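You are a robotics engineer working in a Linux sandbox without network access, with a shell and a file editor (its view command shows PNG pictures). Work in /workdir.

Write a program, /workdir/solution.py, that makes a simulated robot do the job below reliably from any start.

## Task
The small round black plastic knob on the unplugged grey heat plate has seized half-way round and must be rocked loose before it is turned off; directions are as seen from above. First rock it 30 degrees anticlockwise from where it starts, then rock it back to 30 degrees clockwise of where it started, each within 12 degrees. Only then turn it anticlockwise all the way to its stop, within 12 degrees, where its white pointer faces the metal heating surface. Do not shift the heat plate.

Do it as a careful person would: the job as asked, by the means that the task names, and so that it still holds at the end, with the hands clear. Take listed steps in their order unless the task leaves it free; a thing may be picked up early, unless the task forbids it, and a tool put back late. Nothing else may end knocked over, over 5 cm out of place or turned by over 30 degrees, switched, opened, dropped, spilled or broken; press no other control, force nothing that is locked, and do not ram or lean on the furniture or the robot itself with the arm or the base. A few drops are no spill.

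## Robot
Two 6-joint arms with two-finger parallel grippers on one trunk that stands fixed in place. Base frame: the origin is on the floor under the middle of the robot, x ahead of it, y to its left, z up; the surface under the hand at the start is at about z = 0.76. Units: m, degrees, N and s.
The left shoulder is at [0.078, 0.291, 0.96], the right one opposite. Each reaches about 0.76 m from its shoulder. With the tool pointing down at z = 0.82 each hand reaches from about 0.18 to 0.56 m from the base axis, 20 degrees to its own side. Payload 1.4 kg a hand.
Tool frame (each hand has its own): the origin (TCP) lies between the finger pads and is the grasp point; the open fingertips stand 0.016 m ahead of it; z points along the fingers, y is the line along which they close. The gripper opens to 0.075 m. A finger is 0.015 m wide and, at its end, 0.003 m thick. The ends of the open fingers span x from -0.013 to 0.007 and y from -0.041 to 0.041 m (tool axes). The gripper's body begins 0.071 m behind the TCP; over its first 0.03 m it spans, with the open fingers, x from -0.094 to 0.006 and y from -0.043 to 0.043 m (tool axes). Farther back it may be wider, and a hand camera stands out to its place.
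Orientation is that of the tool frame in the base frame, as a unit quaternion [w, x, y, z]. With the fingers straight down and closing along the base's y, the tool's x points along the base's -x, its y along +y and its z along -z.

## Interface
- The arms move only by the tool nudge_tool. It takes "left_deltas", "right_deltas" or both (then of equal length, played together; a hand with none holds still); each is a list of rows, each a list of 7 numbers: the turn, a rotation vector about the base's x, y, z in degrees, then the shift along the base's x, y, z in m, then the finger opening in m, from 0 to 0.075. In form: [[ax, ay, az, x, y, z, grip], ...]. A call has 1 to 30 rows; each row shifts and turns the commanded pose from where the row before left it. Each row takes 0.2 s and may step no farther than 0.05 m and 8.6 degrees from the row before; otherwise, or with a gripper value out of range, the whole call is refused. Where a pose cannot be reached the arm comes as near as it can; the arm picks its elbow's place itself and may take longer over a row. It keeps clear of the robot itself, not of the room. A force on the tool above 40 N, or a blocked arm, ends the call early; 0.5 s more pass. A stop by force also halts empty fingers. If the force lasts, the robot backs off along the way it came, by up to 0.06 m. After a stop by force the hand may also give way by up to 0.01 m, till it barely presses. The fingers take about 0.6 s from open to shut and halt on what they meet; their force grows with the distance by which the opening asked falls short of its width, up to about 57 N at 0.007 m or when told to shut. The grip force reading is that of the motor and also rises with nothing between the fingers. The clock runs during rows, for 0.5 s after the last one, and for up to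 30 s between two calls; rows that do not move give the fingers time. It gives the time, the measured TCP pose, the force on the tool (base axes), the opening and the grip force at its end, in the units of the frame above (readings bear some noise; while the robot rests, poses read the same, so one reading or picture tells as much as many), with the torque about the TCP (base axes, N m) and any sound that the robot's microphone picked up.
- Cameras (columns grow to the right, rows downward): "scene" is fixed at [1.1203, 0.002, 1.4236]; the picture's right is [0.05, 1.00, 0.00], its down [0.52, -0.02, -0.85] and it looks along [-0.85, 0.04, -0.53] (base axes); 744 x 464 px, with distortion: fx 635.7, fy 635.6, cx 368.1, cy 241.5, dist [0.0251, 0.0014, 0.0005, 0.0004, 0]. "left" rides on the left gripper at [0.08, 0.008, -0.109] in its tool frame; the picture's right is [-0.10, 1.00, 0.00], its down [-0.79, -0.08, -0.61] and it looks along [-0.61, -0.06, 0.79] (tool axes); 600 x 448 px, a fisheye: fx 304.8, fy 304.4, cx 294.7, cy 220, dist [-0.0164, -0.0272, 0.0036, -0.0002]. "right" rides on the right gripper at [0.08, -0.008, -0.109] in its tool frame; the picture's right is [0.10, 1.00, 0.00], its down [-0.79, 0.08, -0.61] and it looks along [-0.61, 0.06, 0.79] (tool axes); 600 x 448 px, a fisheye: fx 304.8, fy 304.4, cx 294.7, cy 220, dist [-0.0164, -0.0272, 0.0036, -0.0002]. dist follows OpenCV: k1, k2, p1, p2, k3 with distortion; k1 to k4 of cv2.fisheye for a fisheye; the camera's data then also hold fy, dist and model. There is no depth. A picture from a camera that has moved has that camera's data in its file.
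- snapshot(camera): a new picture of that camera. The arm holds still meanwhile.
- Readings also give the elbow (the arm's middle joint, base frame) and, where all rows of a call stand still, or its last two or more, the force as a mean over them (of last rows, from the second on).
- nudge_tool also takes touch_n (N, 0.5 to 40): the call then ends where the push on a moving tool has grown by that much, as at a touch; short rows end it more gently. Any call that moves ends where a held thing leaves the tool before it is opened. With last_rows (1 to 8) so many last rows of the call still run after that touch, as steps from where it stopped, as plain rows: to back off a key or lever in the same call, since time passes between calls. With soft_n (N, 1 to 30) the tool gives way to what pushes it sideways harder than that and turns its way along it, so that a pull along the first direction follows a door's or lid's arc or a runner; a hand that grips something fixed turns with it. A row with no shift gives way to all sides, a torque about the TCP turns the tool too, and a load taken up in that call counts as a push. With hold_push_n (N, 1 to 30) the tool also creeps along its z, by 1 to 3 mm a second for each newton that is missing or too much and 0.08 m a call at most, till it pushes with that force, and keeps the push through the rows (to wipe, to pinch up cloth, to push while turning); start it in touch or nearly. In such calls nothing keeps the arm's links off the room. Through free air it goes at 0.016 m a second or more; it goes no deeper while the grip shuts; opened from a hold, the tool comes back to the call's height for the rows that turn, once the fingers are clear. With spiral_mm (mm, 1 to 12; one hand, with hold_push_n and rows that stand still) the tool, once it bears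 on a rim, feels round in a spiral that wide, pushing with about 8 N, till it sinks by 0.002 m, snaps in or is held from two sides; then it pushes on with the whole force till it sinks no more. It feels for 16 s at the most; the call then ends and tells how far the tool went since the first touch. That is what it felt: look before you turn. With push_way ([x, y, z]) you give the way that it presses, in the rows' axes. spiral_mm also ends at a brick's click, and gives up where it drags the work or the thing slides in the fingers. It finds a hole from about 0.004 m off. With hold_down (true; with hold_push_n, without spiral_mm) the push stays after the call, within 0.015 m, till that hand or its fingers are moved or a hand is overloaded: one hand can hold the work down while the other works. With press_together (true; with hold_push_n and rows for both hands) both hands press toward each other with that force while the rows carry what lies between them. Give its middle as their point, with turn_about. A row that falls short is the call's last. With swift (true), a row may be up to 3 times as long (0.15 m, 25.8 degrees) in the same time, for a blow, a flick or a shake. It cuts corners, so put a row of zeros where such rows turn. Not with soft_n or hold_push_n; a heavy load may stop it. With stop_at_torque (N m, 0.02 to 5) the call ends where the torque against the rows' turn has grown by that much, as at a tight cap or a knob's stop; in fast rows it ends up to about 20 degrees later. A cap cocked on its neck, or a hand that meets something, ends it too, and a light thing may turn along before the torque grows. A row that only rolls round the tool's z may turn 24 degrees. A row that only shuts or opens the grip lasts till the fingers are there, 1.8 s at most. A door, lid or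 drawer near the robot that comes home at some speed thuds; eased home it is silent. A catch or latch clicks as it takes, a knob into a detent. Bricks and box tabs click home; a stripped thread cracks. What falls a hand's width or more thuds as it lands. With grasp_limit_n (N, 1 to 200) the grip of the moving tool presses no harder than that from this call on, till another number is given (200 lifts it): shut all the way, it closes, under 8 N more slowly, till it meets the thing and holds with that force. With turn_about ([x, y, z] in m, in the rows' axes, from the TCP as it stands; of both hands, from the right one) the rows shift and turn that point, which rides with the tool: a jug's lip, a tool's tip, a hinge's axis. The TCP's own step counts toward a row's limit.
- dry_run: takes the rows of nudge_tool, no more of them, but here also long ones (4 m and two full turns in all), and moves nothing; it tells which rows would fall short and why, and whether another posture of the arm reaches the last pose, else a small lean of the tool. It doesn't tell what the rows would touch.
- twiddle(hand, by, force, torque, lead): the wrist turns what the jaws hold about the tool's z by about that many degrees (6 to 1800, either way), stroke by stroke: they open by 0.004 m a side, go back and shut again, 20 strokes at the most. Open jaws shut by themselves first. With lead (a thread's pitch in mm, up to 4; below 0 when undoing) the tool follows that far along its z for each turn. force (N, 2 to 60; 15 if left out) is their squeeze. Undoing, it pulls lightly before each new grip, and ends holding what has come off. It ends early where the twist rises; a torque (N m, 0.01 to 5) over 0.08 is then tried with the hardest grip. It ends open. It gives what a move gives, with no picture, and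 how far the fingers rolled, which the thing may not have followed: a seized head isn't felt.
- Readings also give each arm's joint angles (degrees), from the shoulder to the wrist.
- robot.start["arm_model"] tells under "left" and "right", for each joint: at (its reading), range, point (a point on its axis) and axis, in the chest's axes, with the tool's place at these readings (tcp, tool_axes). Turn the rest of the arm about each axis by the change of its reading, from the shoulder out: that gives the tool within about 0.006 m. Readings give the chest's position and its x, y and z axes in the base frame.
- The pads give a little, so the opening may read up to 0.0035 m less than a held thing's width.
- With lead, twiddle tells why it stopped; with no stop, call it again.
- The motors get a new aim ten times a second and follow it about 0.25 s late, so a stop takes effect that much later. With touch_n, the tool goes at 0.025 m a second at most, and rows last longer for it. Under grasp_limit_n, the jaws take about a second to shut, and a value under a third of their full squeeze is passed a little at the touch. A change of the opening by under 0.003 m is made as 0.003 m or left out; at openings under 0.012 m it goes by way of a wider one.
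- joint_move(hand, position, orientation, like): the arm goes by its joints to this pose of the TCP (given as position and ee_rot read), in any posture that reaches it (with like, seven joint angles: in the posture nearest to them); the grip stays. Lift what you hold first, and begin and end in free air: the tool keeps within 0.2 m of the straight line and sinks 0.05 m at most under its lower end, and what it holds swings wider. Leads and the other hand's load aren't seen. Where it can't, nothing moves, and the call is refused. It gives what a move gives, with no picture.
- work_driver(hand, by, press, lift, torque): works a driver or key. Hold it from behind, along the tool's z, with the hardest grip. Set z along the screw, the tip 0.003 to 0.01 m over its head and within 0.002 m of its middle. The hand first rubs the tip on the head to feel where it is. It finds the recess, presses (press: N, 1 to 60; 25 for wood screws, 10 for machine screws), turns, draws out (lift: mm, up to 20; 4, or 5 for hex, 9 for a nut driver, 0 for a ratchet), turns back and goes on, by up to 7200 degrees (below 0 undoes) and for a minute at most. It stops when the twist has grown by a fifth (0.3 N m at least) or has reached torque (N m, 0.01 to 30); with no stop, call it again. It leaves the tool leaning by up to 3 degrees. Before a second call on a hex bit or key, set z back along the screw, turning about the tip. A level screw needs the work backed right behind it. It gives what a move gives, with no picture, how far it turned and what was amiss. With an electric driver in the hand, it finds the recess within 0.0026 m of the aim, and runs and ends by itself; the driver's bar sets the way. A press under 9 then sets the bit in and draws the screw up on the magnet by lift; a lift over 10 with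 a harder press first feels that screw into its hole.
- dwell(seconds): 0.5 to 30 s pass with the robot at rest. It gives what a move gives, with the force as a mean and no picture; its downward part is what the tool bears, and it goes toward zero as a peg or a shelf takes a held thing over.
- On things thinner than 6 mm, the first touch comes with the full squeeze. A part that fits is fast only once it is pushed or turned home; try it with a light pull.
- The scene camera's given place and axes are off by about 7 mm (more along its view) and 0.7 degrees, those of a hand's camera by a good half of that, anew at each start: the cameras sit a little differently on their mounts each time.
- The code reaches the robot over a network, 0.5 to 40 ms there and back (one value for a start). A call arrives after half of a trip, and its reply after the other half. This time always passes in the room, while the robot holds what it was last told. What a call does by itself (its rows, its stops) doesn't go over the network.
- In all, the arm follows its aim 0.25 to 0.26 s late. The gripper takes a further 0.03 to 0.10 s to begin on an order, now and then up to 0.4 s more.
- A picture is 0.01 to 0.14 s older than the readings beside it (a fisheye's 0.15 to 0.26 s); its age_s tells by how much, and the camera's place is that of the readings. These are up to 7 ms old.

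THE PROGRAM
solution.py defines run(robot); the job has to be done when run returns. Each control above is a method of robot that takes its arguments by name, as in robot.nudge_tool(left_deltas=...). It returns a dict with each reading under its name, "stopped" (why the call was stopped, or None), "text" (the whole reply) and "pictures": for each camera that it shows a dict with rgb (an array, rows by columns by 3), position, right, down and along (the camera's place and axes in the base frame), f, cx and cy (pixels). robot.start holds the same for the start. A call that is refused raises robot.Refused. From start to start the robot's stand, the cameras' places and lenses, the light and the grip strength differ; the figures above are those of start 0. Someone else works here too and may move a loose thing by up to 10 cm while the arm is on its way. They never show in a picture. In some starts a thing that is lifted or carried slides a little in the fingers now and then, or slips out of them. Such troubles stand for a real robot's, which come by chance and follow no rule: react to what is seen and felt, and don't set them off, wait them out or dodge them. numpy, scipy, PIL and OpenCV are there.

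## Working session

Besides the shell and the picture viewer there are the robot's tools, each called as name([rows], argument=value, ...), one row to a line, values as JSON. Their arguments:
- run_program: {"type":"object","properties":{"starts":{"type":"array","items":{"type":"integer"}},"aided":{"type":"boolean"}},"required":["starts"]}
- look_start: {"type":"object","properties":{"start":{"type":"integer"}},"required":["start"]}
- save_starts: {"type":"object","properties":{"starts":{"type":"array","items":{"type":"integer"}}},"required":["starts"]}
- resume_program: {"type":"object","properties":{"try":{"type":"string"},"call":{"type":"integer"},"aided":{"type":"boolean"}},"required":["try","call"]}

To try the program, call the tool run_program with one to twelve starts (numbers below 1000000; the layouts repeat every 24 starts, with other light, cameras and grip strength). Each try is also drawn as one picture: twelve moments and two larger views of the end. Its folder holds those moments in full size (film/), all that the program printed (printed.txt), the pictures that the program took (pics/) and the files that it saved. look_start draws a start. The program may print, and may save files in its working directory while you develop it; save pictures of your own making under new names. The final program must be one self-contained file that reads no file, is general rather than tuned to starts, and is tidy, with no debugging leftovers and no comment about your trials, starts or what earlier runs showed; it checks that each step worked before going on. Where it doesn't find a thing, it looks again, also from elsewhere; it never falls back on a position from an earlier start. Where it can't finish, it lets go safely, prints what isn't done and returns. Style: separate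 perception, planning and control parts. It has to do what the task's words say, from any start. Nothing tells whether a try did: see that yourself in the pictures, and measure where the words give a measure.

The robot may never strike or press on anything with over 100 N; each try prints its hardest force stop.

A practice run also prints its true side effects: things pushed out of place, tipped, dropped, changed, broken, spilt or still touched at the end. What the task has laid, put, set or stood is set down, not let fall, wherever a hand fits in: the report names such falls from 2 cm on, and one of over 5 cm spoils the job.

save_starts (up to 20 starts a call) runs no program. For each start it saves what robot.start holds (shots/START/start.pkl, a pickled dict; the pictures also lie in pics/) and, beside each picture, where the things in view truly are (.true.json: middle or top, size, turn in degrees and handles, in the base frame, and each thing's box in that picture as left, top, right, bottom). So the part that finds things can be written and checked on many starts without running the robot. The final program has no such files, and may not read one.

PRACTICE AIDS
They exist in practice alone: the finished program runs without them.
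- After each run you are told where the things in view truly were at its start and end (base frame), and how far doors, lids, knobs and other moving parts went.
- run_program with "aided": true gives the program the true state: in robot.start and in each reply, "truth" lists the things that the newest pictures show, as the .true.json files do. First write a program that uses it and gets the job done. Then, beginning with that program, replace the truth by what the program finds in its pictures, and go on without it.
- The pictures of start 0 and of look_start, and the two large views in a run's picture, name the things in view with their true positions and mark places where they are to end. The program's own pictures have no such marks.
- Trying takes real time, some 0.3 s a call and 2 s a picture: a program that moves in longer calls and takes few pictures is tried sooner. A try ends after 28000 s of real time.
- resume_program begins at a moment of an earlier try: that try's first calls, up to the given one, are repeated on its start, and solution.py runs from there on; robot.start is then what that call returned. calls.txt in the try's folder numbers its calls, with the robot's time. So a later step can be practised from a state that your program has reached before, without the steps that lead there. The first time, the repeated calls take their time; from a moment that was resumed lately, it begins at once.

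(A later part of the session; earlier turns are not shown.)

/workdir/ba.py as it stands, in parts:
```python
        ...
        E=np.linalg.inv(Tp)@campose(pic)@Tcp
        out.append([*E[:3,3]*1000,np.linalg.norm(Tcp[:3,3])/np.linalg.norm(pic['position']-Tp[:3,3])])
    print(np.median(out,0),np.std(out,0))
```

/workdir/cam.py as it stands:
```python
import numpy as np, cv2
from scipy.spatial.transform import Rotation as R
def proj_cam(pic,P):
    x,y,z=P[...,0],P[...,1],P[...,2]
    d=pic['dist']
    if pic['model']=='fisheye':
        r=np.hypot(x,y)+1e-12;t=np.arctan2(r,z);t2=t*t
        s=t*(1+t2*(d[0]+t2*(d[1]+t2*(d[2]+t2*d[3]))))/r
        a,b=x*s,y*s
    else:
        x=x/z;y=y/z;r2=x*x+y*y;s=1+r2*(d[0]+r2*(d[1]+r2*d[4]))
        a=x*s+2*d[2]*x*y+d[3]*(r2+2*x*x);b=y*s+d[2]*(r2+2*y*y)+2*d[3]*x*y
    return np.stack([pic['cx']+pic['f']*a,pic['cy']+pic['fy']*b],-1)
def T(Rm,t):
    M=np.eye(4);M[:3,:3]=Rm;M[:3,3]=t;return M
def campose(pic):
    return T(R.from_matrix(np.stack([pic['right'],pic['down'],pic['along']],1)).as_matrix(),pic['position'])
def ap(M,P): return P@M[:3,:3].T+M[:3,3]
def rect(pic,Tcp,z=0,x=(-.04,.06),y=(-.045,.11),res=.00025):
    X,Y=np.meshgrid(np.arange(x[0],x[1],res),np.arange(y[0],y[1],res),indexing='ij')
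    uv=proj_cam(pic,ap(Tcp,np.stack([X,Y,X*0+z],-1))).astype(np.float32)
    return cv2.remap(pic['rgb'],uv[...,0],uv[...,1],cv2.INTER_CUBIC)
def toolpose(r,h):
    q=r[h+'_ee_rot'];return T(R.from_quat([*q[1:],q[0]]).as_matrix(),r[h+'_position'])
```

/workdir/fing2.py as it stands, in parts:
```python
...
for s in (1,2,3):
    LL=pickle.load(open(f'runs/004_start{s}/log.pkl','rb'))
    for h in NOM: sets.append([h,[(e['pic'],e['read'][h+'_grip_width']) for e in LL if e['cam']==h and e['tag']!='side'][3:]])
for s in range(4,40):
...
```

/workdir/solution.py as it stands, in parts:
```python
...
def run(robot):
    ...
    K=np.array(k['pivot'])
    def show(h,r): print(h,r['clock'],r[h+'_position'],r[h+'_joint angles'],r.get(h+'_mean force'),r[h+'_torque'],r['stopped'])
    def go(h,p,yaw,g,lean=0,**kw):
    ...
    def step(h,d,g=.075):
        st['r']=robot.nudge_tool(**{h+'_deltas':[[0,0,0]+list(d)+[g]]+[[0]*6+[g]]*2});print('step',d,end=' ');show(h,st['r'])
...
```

```bash
cd /workdir; mkdir -p src; cat > src/perception.py <<'E'
"""Rock the heat plate's seized knob loose, then turn it to its OFF stop.

Perception fits a model of the plate's control panel to the pictures, reads the
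knob's pointer, and finds the hand camera's true mount from the fingers' outline.
Planning picks a hand and a leaning grip that keeps the wrist over the knob, so
that the arm's big joints hardly move and the plate is not dragged.
Control steers the fingers onto the knob by sight and turns it in short steps,
reading the pointer after each.

Poses are 4 x 4 matrices, lengths are in m and angles in degrees. The plate frame
has its origin where the knob's axis meets the panel, x toward the heating surface
and z up; pointer angles count anticlockwise from its x, so that OFF is 0.
"""
from dataclasses import dataclass

import cv2
import numpy as np
from numpy.linalg import inv, norm
from scipy.ndimage import gaussian_filter1d
from scipy.spatial.transform import Rotation

# ------------------------------------------------------------------ geometry


def pose(turn=(0, 0, 0), shift=(0, 0, 0)):
    """The pose with this rotation vector and position."""
    matrix = np.eye(4)
    matrix[:3, :3] = Rotation.from_rotvec(turn, degrees=True).as_matrix()
    matrix[:3, 3] = shift
    return matrix


def turn_of(matrix):
    return Rotation.from_matrix(matrix[:3, :3]).as_rotvec(degrees=True)


def yaw_of(matrix):
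    return np.degrees(np.arctan2(matrix[1, 0], matrix[0, 0]))


def difference(start, goal):
    """The turn and the shift, in the base's axes, that lead from start to goal."""
    return np.r_[turn_of(goal @ inv(start)), goal[:3, 3] - start[:3, 3]]


def displaced(start, step):
    """The pose that such a turn and shift lead to."""
    return pose(turn_of(pose(step[:3]) @ start), start[:3, 3] + step[3:])


def transform(matrix, points):
    return points @ matrix[:3, :3].T + matrix[:3, 3]


def wrap(angle):
    return (angle + 180.0) % 360.0 - 180.0


# ---------------------------------------------------------------- perception

# The heat plate's shape; rectangles are (x from, x to, y from, y to) in its frame.
PANEL = (-0.0270, 0.0300, -0.0300, 0.0940)
DISPLAY = (-0.0088, 0.0128, 0.0402, 0.0859)
WARNING = (-0.0235, -0.0185, 0.0410, 0.0880)
HEATING_SURFACE = (0.0340, 0.1950, -0.0260, 0.0900)
HEATING_SURFACE_TOP = 0.008
PANEL_OVER_BENCH = 0.042
KNOB_RADIUS = 0.011
KNOB_MIDDLE = 0.011
KNOB_TOP = 0.016
POINTER_SPAN = (0.0040, 0.0092)

# A shut finger's outline as the hand camera sees it, in the tool frame: down its
# inner face's far edge, round the tip and up its outer ridge.
FINGER = np.array([[-0.0472, 0.0021, -0.0320], [-0.0177, 0.0000, 0.0000],
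                   [-0.0049, 0.0001, 0.0150], [0.0062, 0.0001, 0.0150],
                   [0.0062, 0.0027, 0.0150], [0.0064, 0.0074, -0.0123],
                   [0.0066, 0.0222, -0.0480]])
FINGER_SAMPLES = (10, 5, 3, 1, 7, 10)


class View:
    """A picture with its lens, its reported pose and, for a hand camera, the grip's opening."""

    def __init__(self, picture, opening=None):
        self.lens = picture
        self.opening = opening
        rgb = np.asarray(picture["rgb"], np.float32)
        self.grey = rgb.mean(axis=2)
        self.warmth = np.log((rgb[..., 0] + 10) / (rgb[..., 2] + 10))
        self.clear = np.zeros_like(self.grey)
        self.clear[3:-3, 3:-3] = 1
        axes = np.column_stack([picture["right"], picture["down"], picture["along"]])
        self.pose = pose(turn_of(axes), picture["position"])

    def project(self, points):
        """Pixels of points in the camera's frame; those out of its field land off the picture."""
        x, y, z = np.moveaxis(points, -1, 0)
        k = self.lens.get("dist", np.zeros(5))
        radius = np.hypot(x, y) + 1e-12
        angle = np.arctan2(radius, z)
        if self.lens.get("model") == "fisheye":
            a2 = angle ** 2
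            scale = angle * (1 + a2 * (k[0] + a2 * (k[1] + a2 * (k[2] + a2 * k[3])))) / radius
            u, v = x * scale, y * scale
        else:
            x, y = x / np.maximum(z, 1e-3), y / np.maximum(z, 1e-3)
            r2 = x * x + y * y
            scale = 1 + r2 * (k[0] + r2 * (k[1] + r2 * k[4]))
            u = x * scale + 2 * k[2] * x * y + k[3] * (r2 + 2 * x * x)
            v = y * scale + 2 * k[3] * x * y + k[2] * (r2 + 2 * y * y)
        pixels = np.stack([self.lens["cx"] + u * self.lens["f"],
                           self.lens["cy"] + v * self.lens.get("fy", self.lens["f"])], axis=-1)
        return np.where((angle < 1.05)[..., None], pixels, -100.0)

    def mask_gripper(self, mount):
        """Mark the pixels that the fingers and the gripper's body cover."""
        base = [[0.007, 0.027, -0.066], [0.007, 0.002, -0.072], [-0.062, 0.003, -0.048]]
        for side in (-1, 1):
            corners = finger_corners(np.vstack([FINGER, base]), side, self.opening)
            polygon = np.rint(self.project(transform(inv(mount), corners))).astype(np.int32)
            cv2.fillPoly(self.clear, [polygon], 0)
            cv2.polylines(self.clear, [polygon], True, 0, 7)
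            self.clear[polygon[len(FINGER) - 1, 1] + 25:] = 0

    def shows(self, pixels):
        return sample(self.clear, pixels) > 0.99


def sample(image, pixels):
    """The image's values at a list or a grid of pixels."""
    grid = np.asarray(pixels, np.float32).reshape(len(pixels), -1, 2)
    return cv2.remap(image, grid, None, cv2.INTER_LINEAR).reshape(pixels.shape[:-1])


def finger_corners(corners, side, opening):
    return (corners + [0, opening / 2, 0]) * [1, side, 1]


def outline(corners, counts):
    """Points along a polyline, each with a second one just ahead of it: shape (n, 2, 3)."""
    pieces = []
    for start, end, count in zip(corners, corners[1:], counts):
        points = start + (np.arange(count)[:, None] + 0.5) / count * (end - start)
        pieces.append(np.stack([points, points + 1e-4 * (end - start) / norm(end - start)], 1))
    return np.concatenate(pieces)


def rectangle_outline(box, short, long):
    x0, x1, y0, y1 = box
    corners = np.array([[x0, y0, 0], [x0, y1, 0], [x1, y1, 0], [x1, y0, 0], [x0, y0, 0]])
    return outline(corners, (long, short, long, short))


def fingers_outline(opening):
    return np.concatenate([
        outline(finger_corners(FINGER, 1, opening), FINGER_SAMPLES),
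        outline(finger_corners(FINGER, -1, opening)[::-1], FINGER_SAMPLES[::-1])])


def inside(points, box, margin=0.0):
    x, y = points[..., 0], points[..., 1]
    return ((x > box[0] - margin) & (x < box[1] + margin)
            & (y > box[2] - margin) & (y < box[3] + margin))


def project_outline(view, edges, placing):
    """Pixels and outward normals of an outline that runs clockwise in the picture."""
    pixels = view.project(transform(placing, edges))
    along = pixels[:, 1] - pixels[:, 0]
    normals = along[:, ::-1] * [1, -1] / (norm(along, axis=1, keepdims=True) + 1e-12)
    return pixels[:, 0], normals


def find_edges(view, edges, placing, reach):
    """Match outline points to the strongest outward brightening within reach pixels."""
    pixels, normals = project_outline(view, edges, placing)
    pitch, pad = 0.25, 8
    offsets = np.arange(-reach - pad * pitch, reach + (pad + 0.5) * pitch, pitch)
    profiles = sample(view.grey, pixels[:, None] + normals[:, None] * offsets[:, None])
    slopes = gaussian_filter1d(profiles, 2.5, axis=1, order=1) / pitch
    best = np.argmax(slopes[:, pad:-pad], axis=1) + pad
    before, peak, after = (slopes[np.arange(len(best)), best + i] for i in (-1, 0, 1))
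    found = (peak >= np.maximum(before, after)) & (peak > 2.5)
    offset = offsets[best] + 0.5 * pitch * (before - after) / (before - 2 * peak + after - 1e-9)
    return edges[found, 0], (pixels + normals * offset[:, None])[found], normals[found]


def fit_outlines(outlines, guess, spread, reaches):
    """Fit a thing's pose in the camera's frame to (view, outline) pairs.

    spread tells how far each of its three turns and shifts may lie from the guess.
    Returns the pose and the share of the outline that lies on edges in the pictures.
    """
    def misfit(change):
        placing = guess @ pose(*np.split(change * spread, 2))
        return np.concatenate([
            np.sum((view.project(transform(placing, points)) - pixels) * normals, axis=1)
            for view, points, pixels, normals in matches])

    change, placing = np.zeros(6), guess
    for reach in reaches:
        matches = [(view, *find_edges(view, edges, placing, reach)) for view, edges in outlines]
        for scale in (reach, reach / 2, reach / 4, reach / 4):
            error = misfit(change)
            slopes = np.column_stack([(misfit(change + 1e-3 * e) - error) / 1e-3
                                      for e in np.eye(6)])
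            weighted = slopes.T / (scale ** 2 + error ** 2)
            change = change - np.linalg.solve(weighted @ slopes + np.eye(6),
                                              weighted @ error + change)
        placing = guess @ pose(*np.split(change * spread, 2))
    return placing, np.sum(abs(misfit(change)) < 0.8) / sum(len(e) for _, e in outlines)


def find_mount(views, nominal):
    """The hand camera's pose in the tool frame, and the share of the fingers' outline that fits."""
    steps = np.arange(-0.012, 0.0121, 0.0015)
    shifts = np.stack(np.meshgrid(steps, steps, steps), axis=-1).reshape(-1, 3)
    outlines = [(view, fingers_outline(view.opening)) for view in views]
    score = np.zeros(len(shifts))
    for view, edges in outlines:
        down, right = np.gradient(cv2.GaussianBlur(np.log(view.grey + 10), (0, 0), 2))
        strength = np.hypot(right, down) + 0.02
        _, normals = project_outline(view, edges, inv(nominal))
        pixels = view.project(transform(inv(nominal), edges[:, 0] + shifts[:, None]))
        score += sample(right / strength, pixels) @ normals[:, 0]
        score += sample(down / strength, pixels) @ normals[:, 1]
    guess = inv(nominal) @ pose(shift=shifts[np.argmax(score)])
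    placing, share = fit_outlines(outlines, guess, np.repeat([0.4, 0.004], 3), (4, 2, 1.5))
    return inv(placing), share


def exposed(view, placing, points):
    """Which points on the panel are hidden by neither gripper, knob nor heating surface."""
    rays = inv(placing)[:3, 3] - points
    rays = rays / np.maximum(rays[:, 2:], 1e-6)
    hidden = inside(points + rays * HEATING_SURFACE_TOP, HEATING_SURFACE, 0.001)
    for height in (KNOB_TOP / 2, KNOB_TOP):
        hidden |= norm((points + rays * height)[:, :2], axis=1) < KNOB_RADIUS + 0.002
    return ~hidden & view.shows(view.project(transform(placing, points)))


def has_panel_colours(view, placing):
    """Whether the display is darker and the warning yellower than the panel, where they show."""
    def level(image, box):
        grid = np.meshgrid(np.linspace(*box[:2], 7)[1:-1], np.linspace(*box[2:], 30)[1:-1], 0)
        points = np.stack(grid, axis=-1).reshape(-1, 3)
        points = points[exposed(view, placing, points)]
        if len(points) < 20:
            return np.nan
        return sample(image, view.project(transform(placing, points))).mean()

    bare = (WARNING[1] + 0.001, DISPLAY[0] - 0.001, KNOB_RADIUS * 2, DISPLAY[3])
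    too_light = level(view.grey, DISPLAY) > 0.8 * level(view.grey, bare)
    too_blue = level(view.warmth, WARNING) < level(view.warmth, bare) + 0.1
    return not (too_light or too_blue)


def fit_plate(view, guess, tilt):
    """Refine the plate's pose in the camera's frame; None if the picture doesn't bear it out."""
    edges = np.concatenate([rectangle_outline(PANEL, 16, 30), rectangle_outline(DISPLAY, 8, 16)])
    spread = np.array([tilt, tilt, 5.0, 0.01, 0.01, 0.01])
    wide = np.clip(0.003 * view.lens["f"] / norm(guess[:3, 3]), 2.5, 7)
    placing, share = guess, 0.0
    for reaches in ((wide, wide / 2), (2, 1.5)):
        visible = edges[exposed(view, placing, edges[:, 0])]
        if len(visible) < 0.3 * len(edges):
            return None
        placing, share = fit_outlines([(view, visible)], placing, spread, reaches)
    return placing if share > 0.7 and has_panel_colours(view, placing) else None


def panel_candidates(view, frame, extent, yaws):
    """Poses, best first, at which the panel's pattern shows in the plane z = 0 of frame."""
    pitch, half = 0.002, 41
    middle = np.array([0.005, np.mean(PANEL[2:]), 0.0])

    def grid(count):
        steps = np.arange(-count, count + 1) * pitch
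        return np.stack(np.meshgrid(steps, steps, 0, indexing="ij"), axis=-1)[:, :, 0]

    def total(image, kernel):
        return cv2.matchTemplate(image, kernel, cv2.TM_CCORR)

    plane = grid(int(extent / pitch) + half) + middle
    pixels = view.project(transform(frame, plane))
    seen = view.shows(pixels).astype(np.float32)
    image = np.log((sample(view.grey, pixels) + 15) / 80) * seen
    found = []
    for yaw in yaws:
        spots = transform(pose((0, 0, -yaw), middle), grid(half))
        used = (inside(spots, PANEL, 0.005)
                | inside(spots - [0.016, 0, 0], PANEL)).astype(np.float32)
        boxes = [inside(spots, box) for box in (DISPLAY, WARNING, PANEL, HEATING_SURFACE)]
        pattern = np.select(boxes, [-1.0, 0.2, -0.1, 0.4], 0.55).astype(np.float32) * used
        count = np.maximum(total(seen, used), 1)
        mean_image, mean_pattern = total(image, used) / count, total(seen, pattern) / count
        covariance = total(image, pattern) / count - mean_image * mean_pattern
        variances = (np.maximum(total(image ** 2, used) / count - mean_image ** 2, 0.02)
                     * np.maximum(total(seen, pattern ** 2) / count - mean_pattern ** 2, 0.05))
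        coverage = count / used.sum()
        score = covariance / np.sqrt(variances) * coverage ** 0.15 * (coverage > 0.45)
        peaks = (score == cv2.dilate(score, np.ones((15, 15)))) & (score > 0.5)
        for row, column in np.argwhere(peaks):
            centre = plane[row + half, column + half]
            found.append((score[row, column], pose((0, 0, yaw), centre) @ pose(shift=-middle)))
    found.sort(key=lambda item: -item[0])
    return [frame @ candidate for _, candidate in found[:12]]


def search_plate(view, frame, extent, yaws, tilt):
    """Search round frame (given in the camera's frame) for the plate; its pose there, or None."""
    for candidate in panel_candidates(view, frame, extent, yaws):
        placing = fit_plate(view, candidate, tilt)
        if placing is not None:
            return placing
    return None


def read_pointer(view, placing):
    """The white pointer's angle in the plate frame, or None if it doesn't stand out."""
    angles = np.arange(-180.0, 180.0, 0.5)
    outward = np.column_stack([np.cos(np.radians(angles)), np.sin(np.radians(angles)), 0 * angles])
    across = np.cross([0, 0, 1], outward)
    bar = outward[:, None] * np.linspace(*POINTER_SPAN, 12)[:, None] + [0, 0, KNOB_TOP]

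    def stripe(offset):
        return sample(view.grey, view.project(transform(placing, bar + offset * across[:, None])))

    white = (stripe(-0.0006) + stripe(0) + stripe(0.0006)) / 3
    contrast = np.mean(white - (stripe(-0.0022) + stripe(0.0022)) / 2, axis=1)
    best = np.argmax(contrast)
    away = wrap(angles - angles[best])
    if contrast[best] < max(8.0, 2 * contrast[abs(away) > 40].max()):
        return None
    weights = np.maximum(contrast - contrast[best] / 2, 0)
    return float(wrap(angles[best] + weights @ away / weights.sum()))
E
cat > t1.py <<'E'
import sys;sys.path.insert(0,'src')
from perception import *
import pickle,json,time
np.set_printoptions(linewidth=200,suppress=True)
for s in map(int,sys.argv[1:]):
    d=pickle.load(open(f'shots/{s}/start.pkl','rb'))
    k=[t for t in json.load(open(f'shots/{s}/pics/000_scene.true.json'))['things'] if t['name']=='heat plate dial'][0]
    v=View(d['pictures']['scene']);t=time.process_time()
    p=search_plate(v,inv(v.pose)@pose(shift=(.4,-.03,.802)),.4,range(0,360,6),1.0)
    if p is None: print(s,'NONE');continue
    W=v.pose@p;print(s,((W[:3,3]-k['pivot'])*1000).round(),turn_of(W).round(1),read_pointer(v,p),round(time.process_time()-t,1))
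E
python t1.py $(seq 0 39)
```

```text
0 [-13. -19. -12.] [ -0.3  -0.3 -44.2] -93.63918841548703 0.5
1 [-7.  5. -9.] [ -0.   -1.  -44.6] -90.45367749186549 0.5
2 [  6.  -1. -10.] [ -0.5  -0.1 -45.3] -91.22548151218564 0.5
3 [  5.  -3. -13.] [ -0.4  -1.4 -44.3] -91.67824645429899 0.4
4 [ 0. -6. -1.] [  0.5  -1.  -45.3] -92.70894901152991 0.5
5 [-11.   1.  -5.] [  0.5  -0.4 -44.5] -92.25092316764089 0.5
6 [ 4. 11.  8.] [ -0.4  -0.1 -45.5] -91.37144217551797 0.5
7 [12.  4.  4.] [  0.4  -0.8 -45.4] -91.54902844289124 0.5
8 [-2.  8.  2.] [ -0.5  -0.2 -45.4] -90.9868535300711 0.5
9 [-8. -5. -0.] [ -0.4  -0.2 -44.7] -91.86157472404993 0.5
10 [ 3. -5.  1.] [ -0.   -1.  -45.3] -90.57732959192762 0.5
11 [-1. -2.  2.] [ -0.5  -0.  -45.8] -92.46816425132236 0.5
12 [10.  0. -6.] [ -0.5  -0.2 -45. ] -91.85076537520352 0.5
13 [ 6. -5. -2.] [ -0.3  -0.7 -44.7] -91.20916584646692 0.5
14 [7. 9. 2.] [  0.8  -0.6 -45.1] -92.23226305759644 0.6
15 [-7. -5. -2.] [  0.1   0.5 -44.5] -90.71722869469245 0.5
16 [-3.  7. -5.] [ -0.8  -0.2 -44.9] -90.92732125616958 0.5
17 [-6. -6.  3.] [ -0.8   0.1 -45.4] -90.21492160972856 0.5
18 [-17.  -4.  -9.] [ -0.4   0.1 -45.2] -89.63757551903817 0.5
19 [ -1.  -3. -12.] [ -0.5  -0.6 -45. ] -93.07244914894602 0.6
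20 [ 3. -4.  0.] [ -0.    0.  -44.9] -88.79952581118329 0.6
21 [-2. -6. -5.] [  0.1   0.5 -44.8] -91.64069571091082 0.6
22 [-16.   4. -10.] [ -0.4  -0.5 -45.3] -90.5556082880834 0.5
23 [-13.  -6.  -0.] [ -0.3   0.5 -44.8] -89.57428270559495 0.6
24 NONE
25 [ 6. 13. -7.] [  1.   -0.1 -44.7] -91.47893233032437 0.5
26 [ -6.  -2. -10.] [ -0.   -0.9 -44.4] -92.00430272978137 0.5
27 [-12.  -0.  -5.] [ -1.3  -0.1 -45. ] -91.24630585399854 0.5
28 [ 8. -2. -2.] [ -0.6  -1.1 -45. ] -91.32333074308688 0.5
29 [ 2.  3. -4.] [ -0.3  -0.8 -45.1] -92.12089400681565 0.5
30 [-13.  -4.  -9.] [ -0.6  -0.5 -44.6] -92.10326650752616 0.5
31 [-2.  2. -5.] [  0.9  -0.9 -44. ] -92.80385804414364 0.5
32 [10. -0. -3.] [ -0.4  -1.6 -45.2] -90.34693484683459 0.5
33 NONE
34 [8. 4. 0.] [  0.2  -1.3 -45. ] -90.17106491884552 0.5
35 [-2. -3. -2.] [ -1.   -0.  -44.3] -92.13396356103546 0.5
36 [7. 4. 2.] [ -0.4  -0.3 -44.6] -89.41818524639739 0.5
37 [4. 1. 3.] [ -0.4   0.3 -45.3] -91.86454240047163 0.5
38 [ -0. -11.  -7.] [  0.1  -0.  -44.4] -90.28598351486795 0.6
39 [ 2. -3.  1.] [ -0.6  -0.5 -45.2] -90.95055571300675 0.6
```

```bash
cd /workdir; cat > t2.py <<'E'
import sys;sys.path.insert(0,'src')
from perception import *
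import pickle,json,time
from cam import toolpose
np.set_printoptions(linewidth=200,suppress=True)
for s in (1,2,3):
  L=pickle.load(open(f'runs/004_start{s}/log.pkl','rb'))
  for h in('left','right'):
    E=[e for e in L if e['cam']==h and e['tag'] in('high','turn')]
    vs=[View(e['pic'],e['read'][h+'_grip_width']) for e in E]
    nom=inv(toolpose(E[0]['read'],h))@vs[0].pose
    for sel in([0],[0,3,7],range(10)):
        M,sh=find_mount([vs[i] for i in sel],nom);print(s,h,'mount',(difference(nom,M)*np.repeat([1,1000],3)).round(2),round(sh,2))
    for e,v in zip(E,vs):
        v.mask_gripper(M);cam=toolpose(e['read'],h)@M
        p=search_plate(v,inv(cam)@pose((0,0,-45),e['K']),.04,range(-12,13,3),4.)
        if p is None: print('NONE');continue
        W=cam@p;ptr=read_pointer(v,p)
        print('   ',round(e['read'][h+'_joint angles'][6]),(difference(pose((0,0,-45),e['K']),W)*np.repeat([1,1000],3)).round(1),ptr and round(ptr,1))
E
time python t2.py
```

```text
1 left mount [-0.18 -0.12 -0.27 -7.64  1.71  8.11] 0.9
1 left mount [-0.24 -0.11 -0.36 -7.64  1.43  8.15] 0.91
1 left mount [-0.26 -0.12 -0.38 -7.62  1.36  8.12] 0.92
    0 [ 1.   6.   0.8 -9.6 11.  -5.5] -91.0
    0 [ 0.9  5.7  0.7 -4.9 10.5 -5.3] -89.0
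    29 [ 0.9  5.4  1.1 -3.7 10.6 -5.2] -89.2
    59 [ 1.2  5.2  1.3 -2.8 11.3 -4.7] -90.1
    30 [ 0.9  5.4  1.2 -2.6 11.5 -4.5] -89.1
    0 [ 1.   5.7  1.1 -3.4 11.8 -4.9] -88.9
    -29 [ 1.2  5.5  1.3 -3.7 12.4 -5.3] -88.2
    -59 [ 1.4  5.8  1.3 -5.5 12.6 -5.2] -90.2
    -30 [ 1.2  5.4  1.4 -3.3 11.9 -5.5] -88.6
    0 [ 1.1  5.5  1.1 -3.3 11.3 -4.9] -87.7
1 right mount [-0.14  0.   -0.16 -0.19  4.72 -1.25] 0.96
1 right mount [-0.16 -0.02 -0.18 -0.14  4.64 -1.28] 0.88
1 right mount [-0.21  0.02 -0.24 -0.22  4.46 -1.28] 0.94
    0 [ 2.5 -1.  -3.2 -1.4 12.6  3.5] -90.5
    0 [ 2.6 -1.  -3.  -2.6 10.3  3.9] -90.5
    -29 [ 2.1 -0.7 -3.  -3.8  8.7  4.1] -91.4
    -59 [ 1.5 -0.6 -2.9 -4.6  7.   3.8] -91.1
    -30 [ 1.7 -0.9 -3.3 -3.4  7.1  5. ] -89.7
    0 [ 2.4 -1.1 -3.4 -1.5  8.8  5. ] -89.9
    30 [ 3.  -1.1 -3.3 -0.8 10.6  4.8] -90.2
    59 [ 2.6 -1.6 -3.3  1.3  9.7  3.7] -88.7
    29 [ 2.9 -1.1 -3.3 -0.2  9.3  5. ] -90.2
    0 [ 2.6 -0.9 -3.3 -1.3  8.4  5.3] -90.6
2 left mount [-0.54 -0.16 -0.16 -2.85  1.24 12.72] 0.88
2 left mount [-0.59 -0.16 -0.19 -2.83  1.11 12.72] 0.94
2 left mount [-0.59 -0.19 -0.17 -2.79  1.13 12.73] 0.92
    3 [-0.3  1.7  0.7 -5.6  1.3 -2.7] -89.4
    0 [-0.5  1.4  0.8 -2.4  0.2  0.8] -88.1
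    29 [-0.5  1.1  1.1 -0.9  1.1  1.2] -87.9
    59 [-0.2  1.2  1.2 -1.4  2.3  0.9] -90.5
    30 [-0.5  1.1  1.  -0.5  0.7  2. ] -88.1
    0 [-0.7  1.3  1.  -0.5  1.8  1.8] -87.4
    -29 [-0.2  1.5  1.1 -1.7  1.6  1.5] -87.9
    -54 [ 0.1  1.5  1.1 -3.2  1.8  1.4] -89.6
    -30 [-0.2  1.3  1.2 -1.4  2.1  1.9] -87.2
    0 [-0.4  1.3  0.9 -1.8  0.7  1.6] -87.7
2 right mount [-0.53  0.35 -0.18  4.07  4.19 -2.19] 0.92
2 right mount [-0.53  0.34 -0.21  4.07  4.12 -2.18] 0.92
2 right mount [-0.51  0.36 -0.12  4.04  4.33 -2.2 ] 0.93
    0 [ 0.5  2.6 -6.2 -7.6 -1.2 -0.4] -90.4
    0 [ 0.3  2.5 -6.5 -5.9 -1.  -0. ] -88.8
    -29 [-1.   4.9 -4.9 -7.9 -8.8  5.1] -103.1
    -59 [-1.3  3.5 -6.4 -8.9 -8.9  0.4] -92.3
    -30 [-0.8  2.8 -6.7 -6.2 -6.2  0.6] -90.6
    0 [ 0.3  2.5 -6.6 -4.3 -2.8  0.4] -90.4
    29 [ 0.8  1.8 -6.4 -1.7 -1.1  0.1] -89.4
    59 [ 0.4  0.6 -6.5  1.9 -2.6  0. ] -87.6
    30 [ 0.7  1.6 -6.4 -0.5 -1.6  0.5] -89.1
    0 [ 0.3  2.5 -6.7 -4.  -3.6  0.5] -89.1
3 left mount [-0.11  0.4  -0.1  -5.28 -1.89  5.68] 0.89
3 left mount [-0.1   0.47 -0.12 -5.38 -1.91  5.61] 0.88
3 left mount [-0.14  0.48 -0.12 -5.38 -1.96  5.49] 0.89
    0 [-1.3 -0.4  1.2 -0.1 -9.6  1.6] -90.3
    0 [-1.4 -0.6  1.1 -1.5 -8.5  1.8] -89.8
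    29 [-1.3 -0.8  1.5  0.2 -6.7  1.9] -89.3
    59 [-1.2 -1.3  1.7  1.9 -5.6  0.8] -89.7
    30 [-1.3 -0.9  1.4  0.3 -7.   2.5] -90.0
    0 [-1.5 -0.6  1.2 -0.4 -7.2  2.3] -89.1
    -29 [-1.1 -0.7  1.4 -1.2 -6.8  2.2] -88.7
    -60 [-0.9 -0.4  1.5 -1.4 -5.9  1.1] -90.8
    -30 [-1.  -0.7  1.6 -1.1 -6.5  1.6] -88.9
    0 [-1.1 -0.6  1.4 -0.2 -6.6  2.2] -89.0
3 right mount [-0.39 -0.14 -0.17  7.8  -4.48 -1.52] 0.93
3 right mount [-0.43 -0.15 -0.19  7.79 -4.61 -1.49] 0.91
3 right mount [-0.41 -0.17 -0.14  7.85 -4.45 -1.4 ] 0.93
    1 [ 1.4  1.   1.7 -3.1  5.6 -1.9] -90.4
    0 [ 1.7  1.4  1.8 -2.2  4.3 -0.7] -91.0
    -29 [ 1.1  0.7  1.6 -2.2  4.7  0.3] -89.0
    -59 [ 1.   0.7  1.5 -2.4  5.2  0.4] -89.1
    -30 [ 1.1  0.5  1.2 -0.7  3.2  1.2] -89.2
    0 [ 1.5  1.2  1.5 -1.6  3.9  0.6] -90.5
    30 [ 1.7  1.7  1.4 -2.5  3.2  0.4] -89.7
    59 [ 1.6  2.   1.3 -3.6  2.9  0.5] -89.6
    30 [ 1.9  1.8  1.5 -2.   3.   0.6] -89.5
    0 [ 1.7  1.2  1.4 -0.2  3.1  0.3] -90.5
real	0m6.509s
user	0m6.488s
sys	0m0.336s
```

```bash
cd /workdir; sed -i 's/^KNOB_TOP = 0.016$/KNOB_TOP = 0.0162/' src/perception.py; cat > t3.py <<'E'
import sys;sys.path.insert(0,'src')
from perception import *
import perception as P
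import pickle,json
from cam import toolpose
np.set_printoptions(linewidth=200,suppress=True)
edges = np.concatenate([rectangle_outline(PANEL, 16, 30), rectangle_outline(DISPLAY, 8, 16)])
def draw(v,p,half):
    c=v.project(transform(p,np.array([[0,.03,0]])))[0].round();k=250/half
    im=cv2.getRectSubPix(v.lens['rgb'],(2*half+1,2*half+1),tuple(c))[...,::-1];im=cv2.resize((255*(im/255.)**.7).astype(np.uint8),(500,500),interpolation=cv2.INTER_CUBIC);k=500/(2*half+1)
    ex=exposed(v,p,edges[:,0])
    for u,e in zip(v.project(transform(p,edges[:,0])),ex): cv2.circle(im,tuple(((u-c+half+.5)*k).astype(int)),1,(0,255,0) if e else (0,0,255),-1)
    return im
if __name__=='__main__':
  ims=[]
  for s in (24,33):
    d=pickle.load(open(f'shots/{s}/start.pkl','rb'));v=View(d['pictures']['scene'])
    c=panel_candidates(v,inv(v.pose)@pose(shift=(.4,-.03,.802)),.4,range(0,360,6))
    print([((v.pose@x)[:2,3].round(2).tolist(),round(yaw_of(v.pose@x))) for x in c])
    ims.append(draw(v,inv(v.pose)@pose((0,0,-45),(.405,.045,.802)),90))
  L=pickle.load(open(f'runs/004_start2/log.pkl','rb'));h='right'
  E=[e for e in L if e['cam']==h and e['tag'] in('high','turn')];vs=[View(e['pic'],e['read'][h+'_grip_width']) for e in E]
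  M,sh=find_mount(vs,inv(toolpose(E[0]['read'],h))@vs[0].pose);e,v=E[2],vs[2]
  v.mask_gripper(M);cam=toolpose(e['read'],h)@M
  p=search_plate(v,inv(cam)@pose((0,0,-45),e['K']),.04,range(-12,13,3),4.);ims.append(draw(v,p,110))
  cv2.imwrite('v/a.png',np.hstack(ims))
E
python t3.py
```

```text
[([0.42, 0.14], 126), ([0.42, 0.14], 132), ([0.43, 0.14], 120), ([0.41, 0.15], 138), ([0.21, 0.17], 168), ([0.41, 0.15], 144), ([0.22, 0.17], 162), ([0.26, -0.02], -150), ([0.26, -0.02], -156), ([0.2, 0.17], 174), ([0.22, 0.17], 156), ([0.04, 0.01], 12)]
[([0.78, -0.23], 138), ([0.79, -0.23], 132), ([0.43, 0.38], -48), ([0.78, -0.23], 144), ([0.74, -0.27], -42), ([0.43, 0.38], -42), ([0.4, 0.05], -48), ([0.73, -0.27], -48), ([0.4, 0.05], -42), ([0.79, -0.23], 126), ([0.11, -0.28], 120), ([0.11, -0.28], 126)]
```

View /workdir/v/a.png

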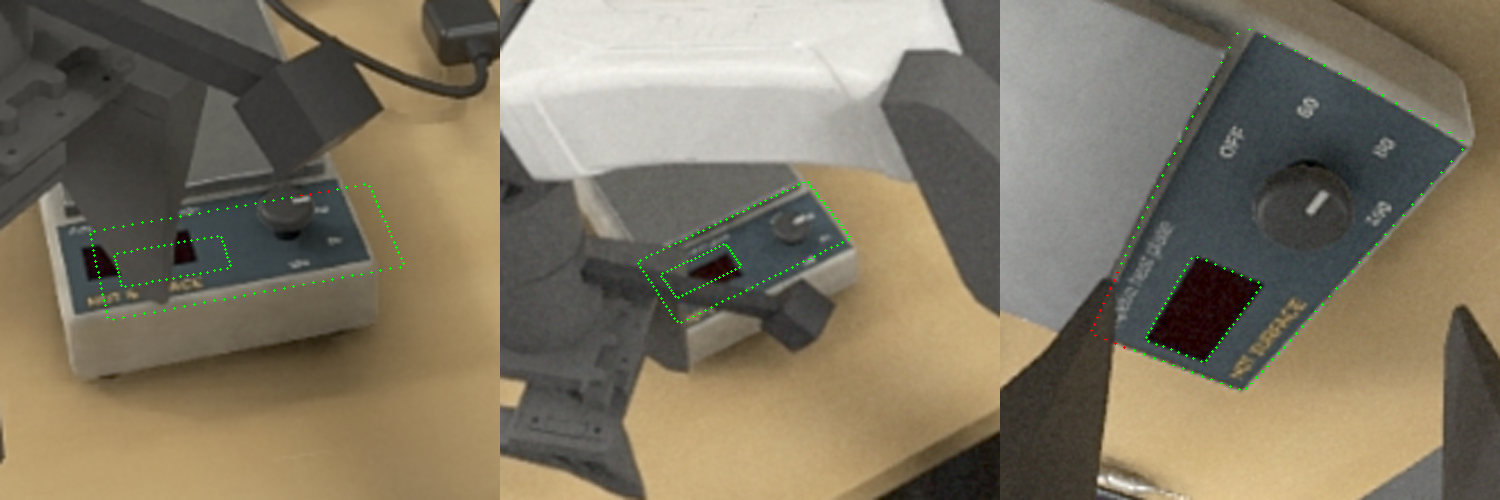

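```bash
cd /workdir; python - <<'E'
s=open('src/perception.py').read()
s=s.replace('''    best = np.argmax(slopes[:, pad:-pad], axis=1) + pad
''','''    peaks = slopes >= np.maximum(np.roll(slopes, 1, axis=1), np.roll(slopes, -1, axis=1))
    best = np.argmax((peaks * slopes / (profiles + 15))[:, pad:-pad], axis=1) + pad
''')
s=s.replace('''    placing, share = guess, 0.0
    for reaches in ((wide, wide / 2), (2, 1.5)):
        visible = edges[exposed(view, placing, edges[:, 0])]
        if len(visible) < 0.3 * len(edges):
''','''    # From far off, the panel's rear edge is easily mistaken for the heating surface's.
    distinct = edges[edges[:, 0, 0] < PANEL[1]]
    placing, share = guess, 0.0
    for chosen, reaches in ((distinct, (wide, wide / 2)), (edges, (2, 1.5))):
        visible = chosen[exposed(view, placing, chosen[:, 0])]
        if len(visible) < 0.3 * len(chosen):
''')
open('src/perception.py','w').write(s)
E
python t2.py | sed -n '43,52p'
cat > src/rest.py <<'E'


# ------------------------------------------------------------------ planning

BENCH_HEIGHT = 0.76
WORKSPACE = pose(shift=(0.42, -0.03, BENCH_HEIGHT + PANEL_OVER_BENCH))
GRIP_POINT = np.array([-0.002, 0.0, 0.0085])    # the spot between the pads for the knob's middle
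HOVER = 0.035                                   # heights over the gripping pose
OVERVIEW = 0.075
ROCK = 30.0
OFF = 0.0
# (lean, swing to either side), best first; more lean and less swing reach farther.
GRIPS = ((13.5, 68), (19.0, 68), (19.0, 40), (26.0, 35), (30.0, 20))


@dataclass
class Plan:
    """How the knob is held; heading is the middle of the hand's swing, in the plate frame."""
    hand: str
    heading: float
    lean: float
    sweep: float

    def tool(self, swing, height=0.0):
        """The tool's pose in the plate frame."""
        return (pose((0, 0, self.heading + swing), (0, 0, KNOB_MIDDLE + height))
                @ pose((0, 180 - self.lean, 0)) @ pose(shift=-GRIP_POINT))

    def first_swing(self, turns):
        """Where to take hold, so that as much as can be of these turns fits into the sweep."""
        low, high = min(0, *turns), max(0, *turns)
        if high - low < 2 * self.sweep - 10:
            return -(low + high) / 2
        return -np.sign(turns[0]) * self.sweep


def candidate_plans(plate, shoulders):
    """Ways to hold the knob, best first, with the hand leaning toward its shoulder."""
    reaches = {hand: plate[:2, 3] - shoulder[:2] for hand, shoulder in shoulders.items()}
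    for lean, sweep in GRIPS:
        for hand in sorted(reaches, key=lambda name: norm(reaches[name])):
            azimuth = np.degrees(np.arctan2(reaches[hand][1], reaches[hand][0]))
            yield Plan(hand, wrap(azimuth - yaw_of(plate)), lean, sweep)


def rest_pose(hand):
    return pose((0, 180, 0), (0.25, 0.22 if hand == "left" else -0.22, BENCH_HEIGHT + 0.23))


def survey_poses(hand):
    """Poses from which the hand's camera overlooks the bench."""
    side = 1 if hand == "left" else -1
    return [pose((0, 0, side * yaw), (x, side * y, BENCH_HEIGHT + 0.21)) @ pose((0, 160, 0))
            for x, y, yaw in ((0.39, 0.04, -35), (0.45, 0.2, -10))]


class PlateTrack:
    """The plate's pose in terms of the arm's readings, which changes as the hand swings."""

    def __init__(self, swings, plates):
        self.origin = plates[0]
        steps = [difference(self.origin, plate) for plate in plates]
        self.terms = np.polyfit(swings, steps, 2)

    def at(self, swing):
        return displaced(self.origin, np.array([swing ** 2, swing, 1]) @ self.terms)

    def correct(self, swing, plate):
        """Shift the whole track so that it passes through this sighting."""
        self.terms[-1] += difference(self.at(swing), plate)


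# ------------------------------------------------------------------- control

OPEN = 0.075
STRADDLE = 0.042
GRIP_FORCE = 25.0
TURN_STEP = 15.0
ANGLE_TOLERANCE = 2.5
ATTEMPTS = 8


class Setback(Exception):
    """A step didn't work; the hand has to let go and begin anew."""


class Arm:
    """One arm with its gripper and camera; aim is the pose that it was last told to take."""

    def __init__(self, robot, hand):
        self.robot, self.hand = robot, hand
        self.reading = robot.start
        self.aim = self.tool
        self.grip = OPEN
        self.mount = None
        self.finger_views = []

    @property
    def tool(self):
        w, x, y, z = self.reading[f"{self.hand}_ee_rot"]
        return pose(Rotation.from_quat([x, y, z, w]).as_rotvec(degrees=True),
                    self.reading[f"{self.hand}_position"])

    @property
    def opening(self):
        return self.reading[f"{self.hand}_grip_width"]

    @property
    def shoulder(self):
        start = self.robot.start
        point = np.array(start["arm_model"][self.hand]["point"][0])
        return start["chest position"] + point @ np.array(start["chest axes"])

    def rows(self, waypoints):
        steps = map(difference, [self.aim] + waypoints, waypoints)
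        return {f"{self.hand}_deltas": [[*map(float, step), self.grip] for step in steps]}

    def can_reach(self, waypoints):
        return "every row is in reach" in self.robot.dry_run(**self.rows(waypoints))["text"]

    def follow(self, waypoints, **options):
        """Pass through the waypoints, one a row, and come to rest."""
        self.reading = self.robot.nudge_tool(**self.rows(waypoints + waypoints[-1:] * 2), **options)
        self.aim = waypoints[-1]
        if self.reading["stopped"] or "out of reach" in self.reading["text"]:
            self.aim = self.tool
            raise Setback(f"the {self.hand} arm stopped short: "
                          f"{self.reading['stopped'] or 'out of reach'}")

    def move(self, goal, stride=0.015):
        step = difference(self.aim, goal)
        count = int(np.clip(np.ceil(max(norm(step[:3]) / 5, norm(step[3:]) / stride)), 1, 28))
        self.follow([displaced(self.aim, step * (i + 1) / count) for i in range(count)])

    def settle(self, goal, tolerance=0.0006):
        """Move the aim until the soft joints have brought the tool to the goal."""
        for _ in range(10):
            error = difference(self.tool, goal)
            if norm(error[3:]) < tolerance and norm(error[:3]) < 1.0:
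                return
            self.move(displaced(self.aim, 0.6 * error), stride=0.004)

    def set_grip(self, opening):
        self.grip = opening
        self.follow([self.aim] * 3, grasp_limit_n=GRIP_FORCE)

    def view(self):
        return View(self.robot.snapshot(camera=self.hand)["pictures"][self.hand], self.opening)

    def calibrate(self, view):
        """Improve the camera's mount with one more picture of the empty fingers."""
        self.finger_views = self.finger_views[-7:] + [view]
        nominal = inv(self.tool) @ view.pose
        mount, share = find_mount(self.finger_views, nominal)
        self.mount = mount if share > 0.4 else nominal
        return share > 0.4


class KnobJob:
    """The job's state and steps; goals are the pointer angles still to be reached, in order."""

    def __init__(self, robot):
        self.robot = robot
        self.arms = {hand: Arm(robot, hand) for hand in ("left", "right")}
        self.arm = self.plan = self.track = self.goals = self.pointer = self.hold = None
        self.swing = 0.0

    def views_of_bench(self):
        """Pictures of the bench from ever more places."""
        def scene():
            return View(self.robot.snapshot(camera="scene")["pictures"]["scene"])

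        yield scene()
        for arm in self.arms.values():
            arm.move(rest_pose(arm.hand))
        yield scene()
        for arm in self.arms.values():
            for place in survey_poses(arm.hand):
                if arm.can_reach([place]):
                    arm.move(place)
                    view = arm.view()
                    arm.calibrate(view)
                    view.mask_gripper(arm.mount)
                    yield view
            arm.move(rest_pose(arm.hand))

    def find_plate(self):
        for view in self.views_of_bench():
            for rise in (0.0, 0.03, -0.03):
                frame = inv(view.pose) @ WORKSPACE @ pose(shift=(0, 0, rise))
                placing = search_plate(view, frame, 0.4, range(0, 360, 6), tilt=2.0)
                if placing is not None:
                    plate = view.pose @ placing
                    return pose((0, 0, yaw_of(plate)), plate[:3, 3])
        raise Setback("the heat plate wasn't found")

    def sight(self, view, expected):
        """The plate's pose in the hand camera's frame, given roughly where it should be."""
        view.mask_gripper(self.arm.mount)
        guess = inv(self.arm.tool @ self.arm.mount) @ expected
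        placing = search_plate(view, guess, 0.05, range(-12, 13, 3), tilt=4.0)
        if placing is None:
            placing = fit_plate(view, guess, tilt=2.0)
        if placing is None:
            raise Setback("the heat plate isn't where it was last seen")
        return placing

    def look(self):
        """Read the pointer and return the plate's pose in terms of the arm's readings."""
        view, expected = self.arm.view(), self.track.at(self.swing)
        placing = self.sight(view, expected)
        plate = self.arm.tool @ self.arm.mount @ placing
        if norm(difference(expected, plate)[3:]) > 0.008:
            raise Setback("the heat plate has moved")
        pointer = read_pointer(view, placing)
        if pointer is None:
            raise Setback("the pointer doesn't show")
        self.pointer = pointer
        return plate

    def choose_plan(self, plate):
        shoulders = {hand: arm.shoulder for hand, arm in self.arms.items()}
        for arm in self.arms.values():
            arm.move(rest_pose(arm.hand))
        for plan in candidate_plans(plate, shoulders):
            sweep = plan.sweep
            stops = ((0, OVERVIEW), (sweep, HOVER), (0, HOVER), (-sweep, HOVER), (-sweep, 0))
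            margin = pose(shift=transform(pose((0, 0, plan.heading)), np.array([0.012, 0, 0.005])))
            if self.arms[plan.hand].can_reach([plate @ margin @ plan.tool(*s) for s in stops]):
                self.plan, self.arm = plan, self.arms[plan.hand]
                return
        raise Setback("the knob is out of reach")

    def rehearse(self, plate):
        """Swing the open hand over the knob, to learn its axis and where its pointer stands."""
        arm, plan = self.arm, self.plan
        swings = np.linspace(plan.sweep, -plan.sweep, 5) * 0.95
        plates, pointers = [], []
        for swing, height in [(0, OVERVIEW)] + [(swing, HOVER) for swing in swings]:
            arm.move(plate @ plan.tool(swing, height))
            view = arm.view()
            calibrated = arm.calibrate(view)
            placing = self.sight(view, plate)
            plate = arm.tool @ arm.mount @ placing
            plates.append(plate)
            pointers.append(read_pointer(view, placing))
        self.track = PlateTrack(swings, plates[1:])
        scatter = max(norm(difference(self.track.at(swing), plate)[3:])
                      for swing, plate in zip(swings, plates[1:]))
        pointers = [pointer for pointer in pointers if pointer is not None]
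        if not calibrated or scatter > 0.004 or len(pointers) < 3:
            raise Setback("the views of the knob and the fingers don't agree")
        self.pointer = float(np.median(pointers))
        if self.goals is None:
            self.goals = [self.pointer + ROCK, self.pointer - ROCK, OFF]

    def grasp(self):
        """Lower the fingers round the knob, centre them by sight and shut them."""
        arm, plan = self.arm, self.plan
        self.swing = plan.first_swing([goal - self.pointer for goal in self.goals])
        arm.grip = STRADDLE
        for height in (HOVER, 0.022, 0.008):
            goal = self.track.at(self.swing) @ plan.tool(self.swing, height)
            if height == HOVER:
                arm.move(goal)
            else:
                arm.settle(goal, tolerance=0.0015)
            self.track.correct(self.swing, self.look())
        for _ in range(4):
            arm.settle(self.track.at(self.swing) @ plan.tool(self.swing))
            plate = self.look()
            self.track.correct(self.swing, plate)
            miss = norm(difference(arm.tool, plate @ plan.tool(self.swing))[3:])
            if miss < 0.001:
                break
        if miss > 0.0025:
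            raise Setback("the fingers couldn't be centred on the knob")
        arm.set_grip(0.0)
        if abs(arm.opening - 2 * KNOB_RADIUS) > 0.005:
            raise Setback("the fingers didn't shut on the knob")
        arm.move(arm.tool)
        plate = self.look()
        self.track.correct(self.swing, plate)
        self.hold = pose((0, 0, -self.swing)) @ inv(plate) @ arm.tool

    def swing_by(self, angle):
        """Carry the hand round the knob's axis and see where the pointer has got to."""
        swings = np.linspace(self.swing, self.swing + angle, int(abs(angle) / 2.5) + 2)[1:]
        self.swing = swings[-1]
        self.arm.follow([self.track.at(s) @ pose((0, 0, s)) @ self.hold for s in swings])
        self.look()

    def turn_to(self, goal):
        for _ in range(20):
            if abs(goal - self.pointer) < ANGLE_TOLERANCE:
                return
            step = np.clip(goal - self.pointer, -TURN_STEP, TURN_STEP)
            step = np.clip(self.swing + step, -self.plan.sweep, self.plan.sweep) - self.swing
            if abs(step) < 1:
                raise Setback("the hand is at the end of its swing")
            self.swing_by(step)
        raise Setback("the knob doesn't follow the hand")

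    def let_go(self):
        """Open the fingers and lift them clear of the knob."""
        arm = self.arm
        if arm is None or arm.grip == OPEN:
            return
        arm.set_grip(STRADDLE)
        arm.move(pose(shift=(0, 0, HOVER)) @ arm.aim, stride=0.005)
        arm.set_grip(OPEN)

    def attempt(self):
        plate = self.find_plate()
        self.choose_plan(plate)
        self.rehearse(plate)
        self.grasp()
        while self.goals:
            self.turn_to(self.goals[0])
            print(f"pointer at {self.pointer:.1f} degrees, wanted {self.goals.pop(0):.1f}")
        self.let_go()
        self.look()
        self.arm.move(self.track.at(0) @ self.plan.tool(0, OVERVIEW))
        self.arm.move(rest_pose(self.arm.hand))


def run(robot):
    job = KnobJob(robot)
    try:
        job.attempt()
    except Setback as setback:
        print(setback)
        job.let_go()
E
cat > src/dev.py <<'E'


# ---- dev harness
import pickle as _p
_run=run
_F=open('dev.txt','w')
def _w(*a): print(*a,file=_F,flush=True)
np.set_printoptions(linewidth=200,suppress=True)
_S=np.repeat([1,1000],3)
_LOG=[]
class _Rob:
    def __init__(s,r): s.r=r;s.start=r.start;s.Refused=r.Refused;s.truth=None;s.n=0
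    def __getattr__(s,n):
        def f(**k):
            o=getattr(s.r,n)(**k);s.n+=1
            t={x['name']:x for x in o.get('truth',[])}
            if 'heat plate dial' in t: s.truth=(t['heat plate dial']['now'],t['heat plate dial']['pivot'],t.get('heat plate',{}).get('yaw'))
            _LOG.append((n,k,{a:b for a,b in o.items() if a!='truth'},s.truth));return o
        return f
_look=KnobJob.look
def _l(s):
    ex=s.track.at(s.swing);p=_look(s);a=s.arm;r=a.reading;h=a.hand
    G=pose(shift=GRIP_POINT);Z=pose((0,0,-s.plan.heading-s.swing))
    _w(s.robot.n,'sw %.0f ptr %.1f'%(s.swing,s.pointer),s.robot.truth or '','trk',(difference(ex,p)*_S).round(1),'rel',(difference(Z@s.plan.tool(s.swing)@G,Z@inv(p)@a.tool@G)*_S).round(1),'lag',(difference(a.aim,a.tool)*_S).round(1)[2:],'F',np.round(r.get(h+'_mean force',0)),'Tz',r[h+'_torque'][2],'w',a.opening)
    return p
KnobJob.look=_l
_re=KnobJob.rehearse
def _r(s,p):
    _w(s.plan);_re(s,p);_w('ptr',s.pointer,'drift',(difference(s.track.at(-60),s.track.at(60))*_S).round(1))
KnobJob.rehearse=_r
def run(robot):
    try: _run(_Rob(robot))
    finally: _p.dump(_LOG,open('log.pkl','wb'))
E
cat src/perception.py src/rest.py src/dev.py > solution.py
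```

```text
    0 [ 0.5  2.6 -6.3 -7.6 -1.2 -0.4] -90.5
    0 [ 0.3  2.5 -6.5 -5.9 -1.  -0. ] -88.9
    -29 [-0.6  2.9 -6.3 -7.5 -4.5 -0.1] -90.9
    -59 [-1.3  3.5 -6.5 -8.9 -8.9  0.4] -91.1
    -30 [-0.8  2.8 -6.7 -6.2 -6.2  0.6] -89.9
    0 [ 0.3  2.5 -6.6 -4.3 -2.8  0.4] -90.5
    29 [ 0.8  1.8 -6.4 -1.7 -1.1  0.1] -90.1
    59 [ 0.4  0.7 -6.5  1.9 -2.6  0.1] -89.0
    30 [ 0.7  1.6 -6.4 -0.5 -1.6  0.5] -90.1
    0 [ 0.3  2.5 -6.7 -4.  -3.6  0.5] -89.2
```

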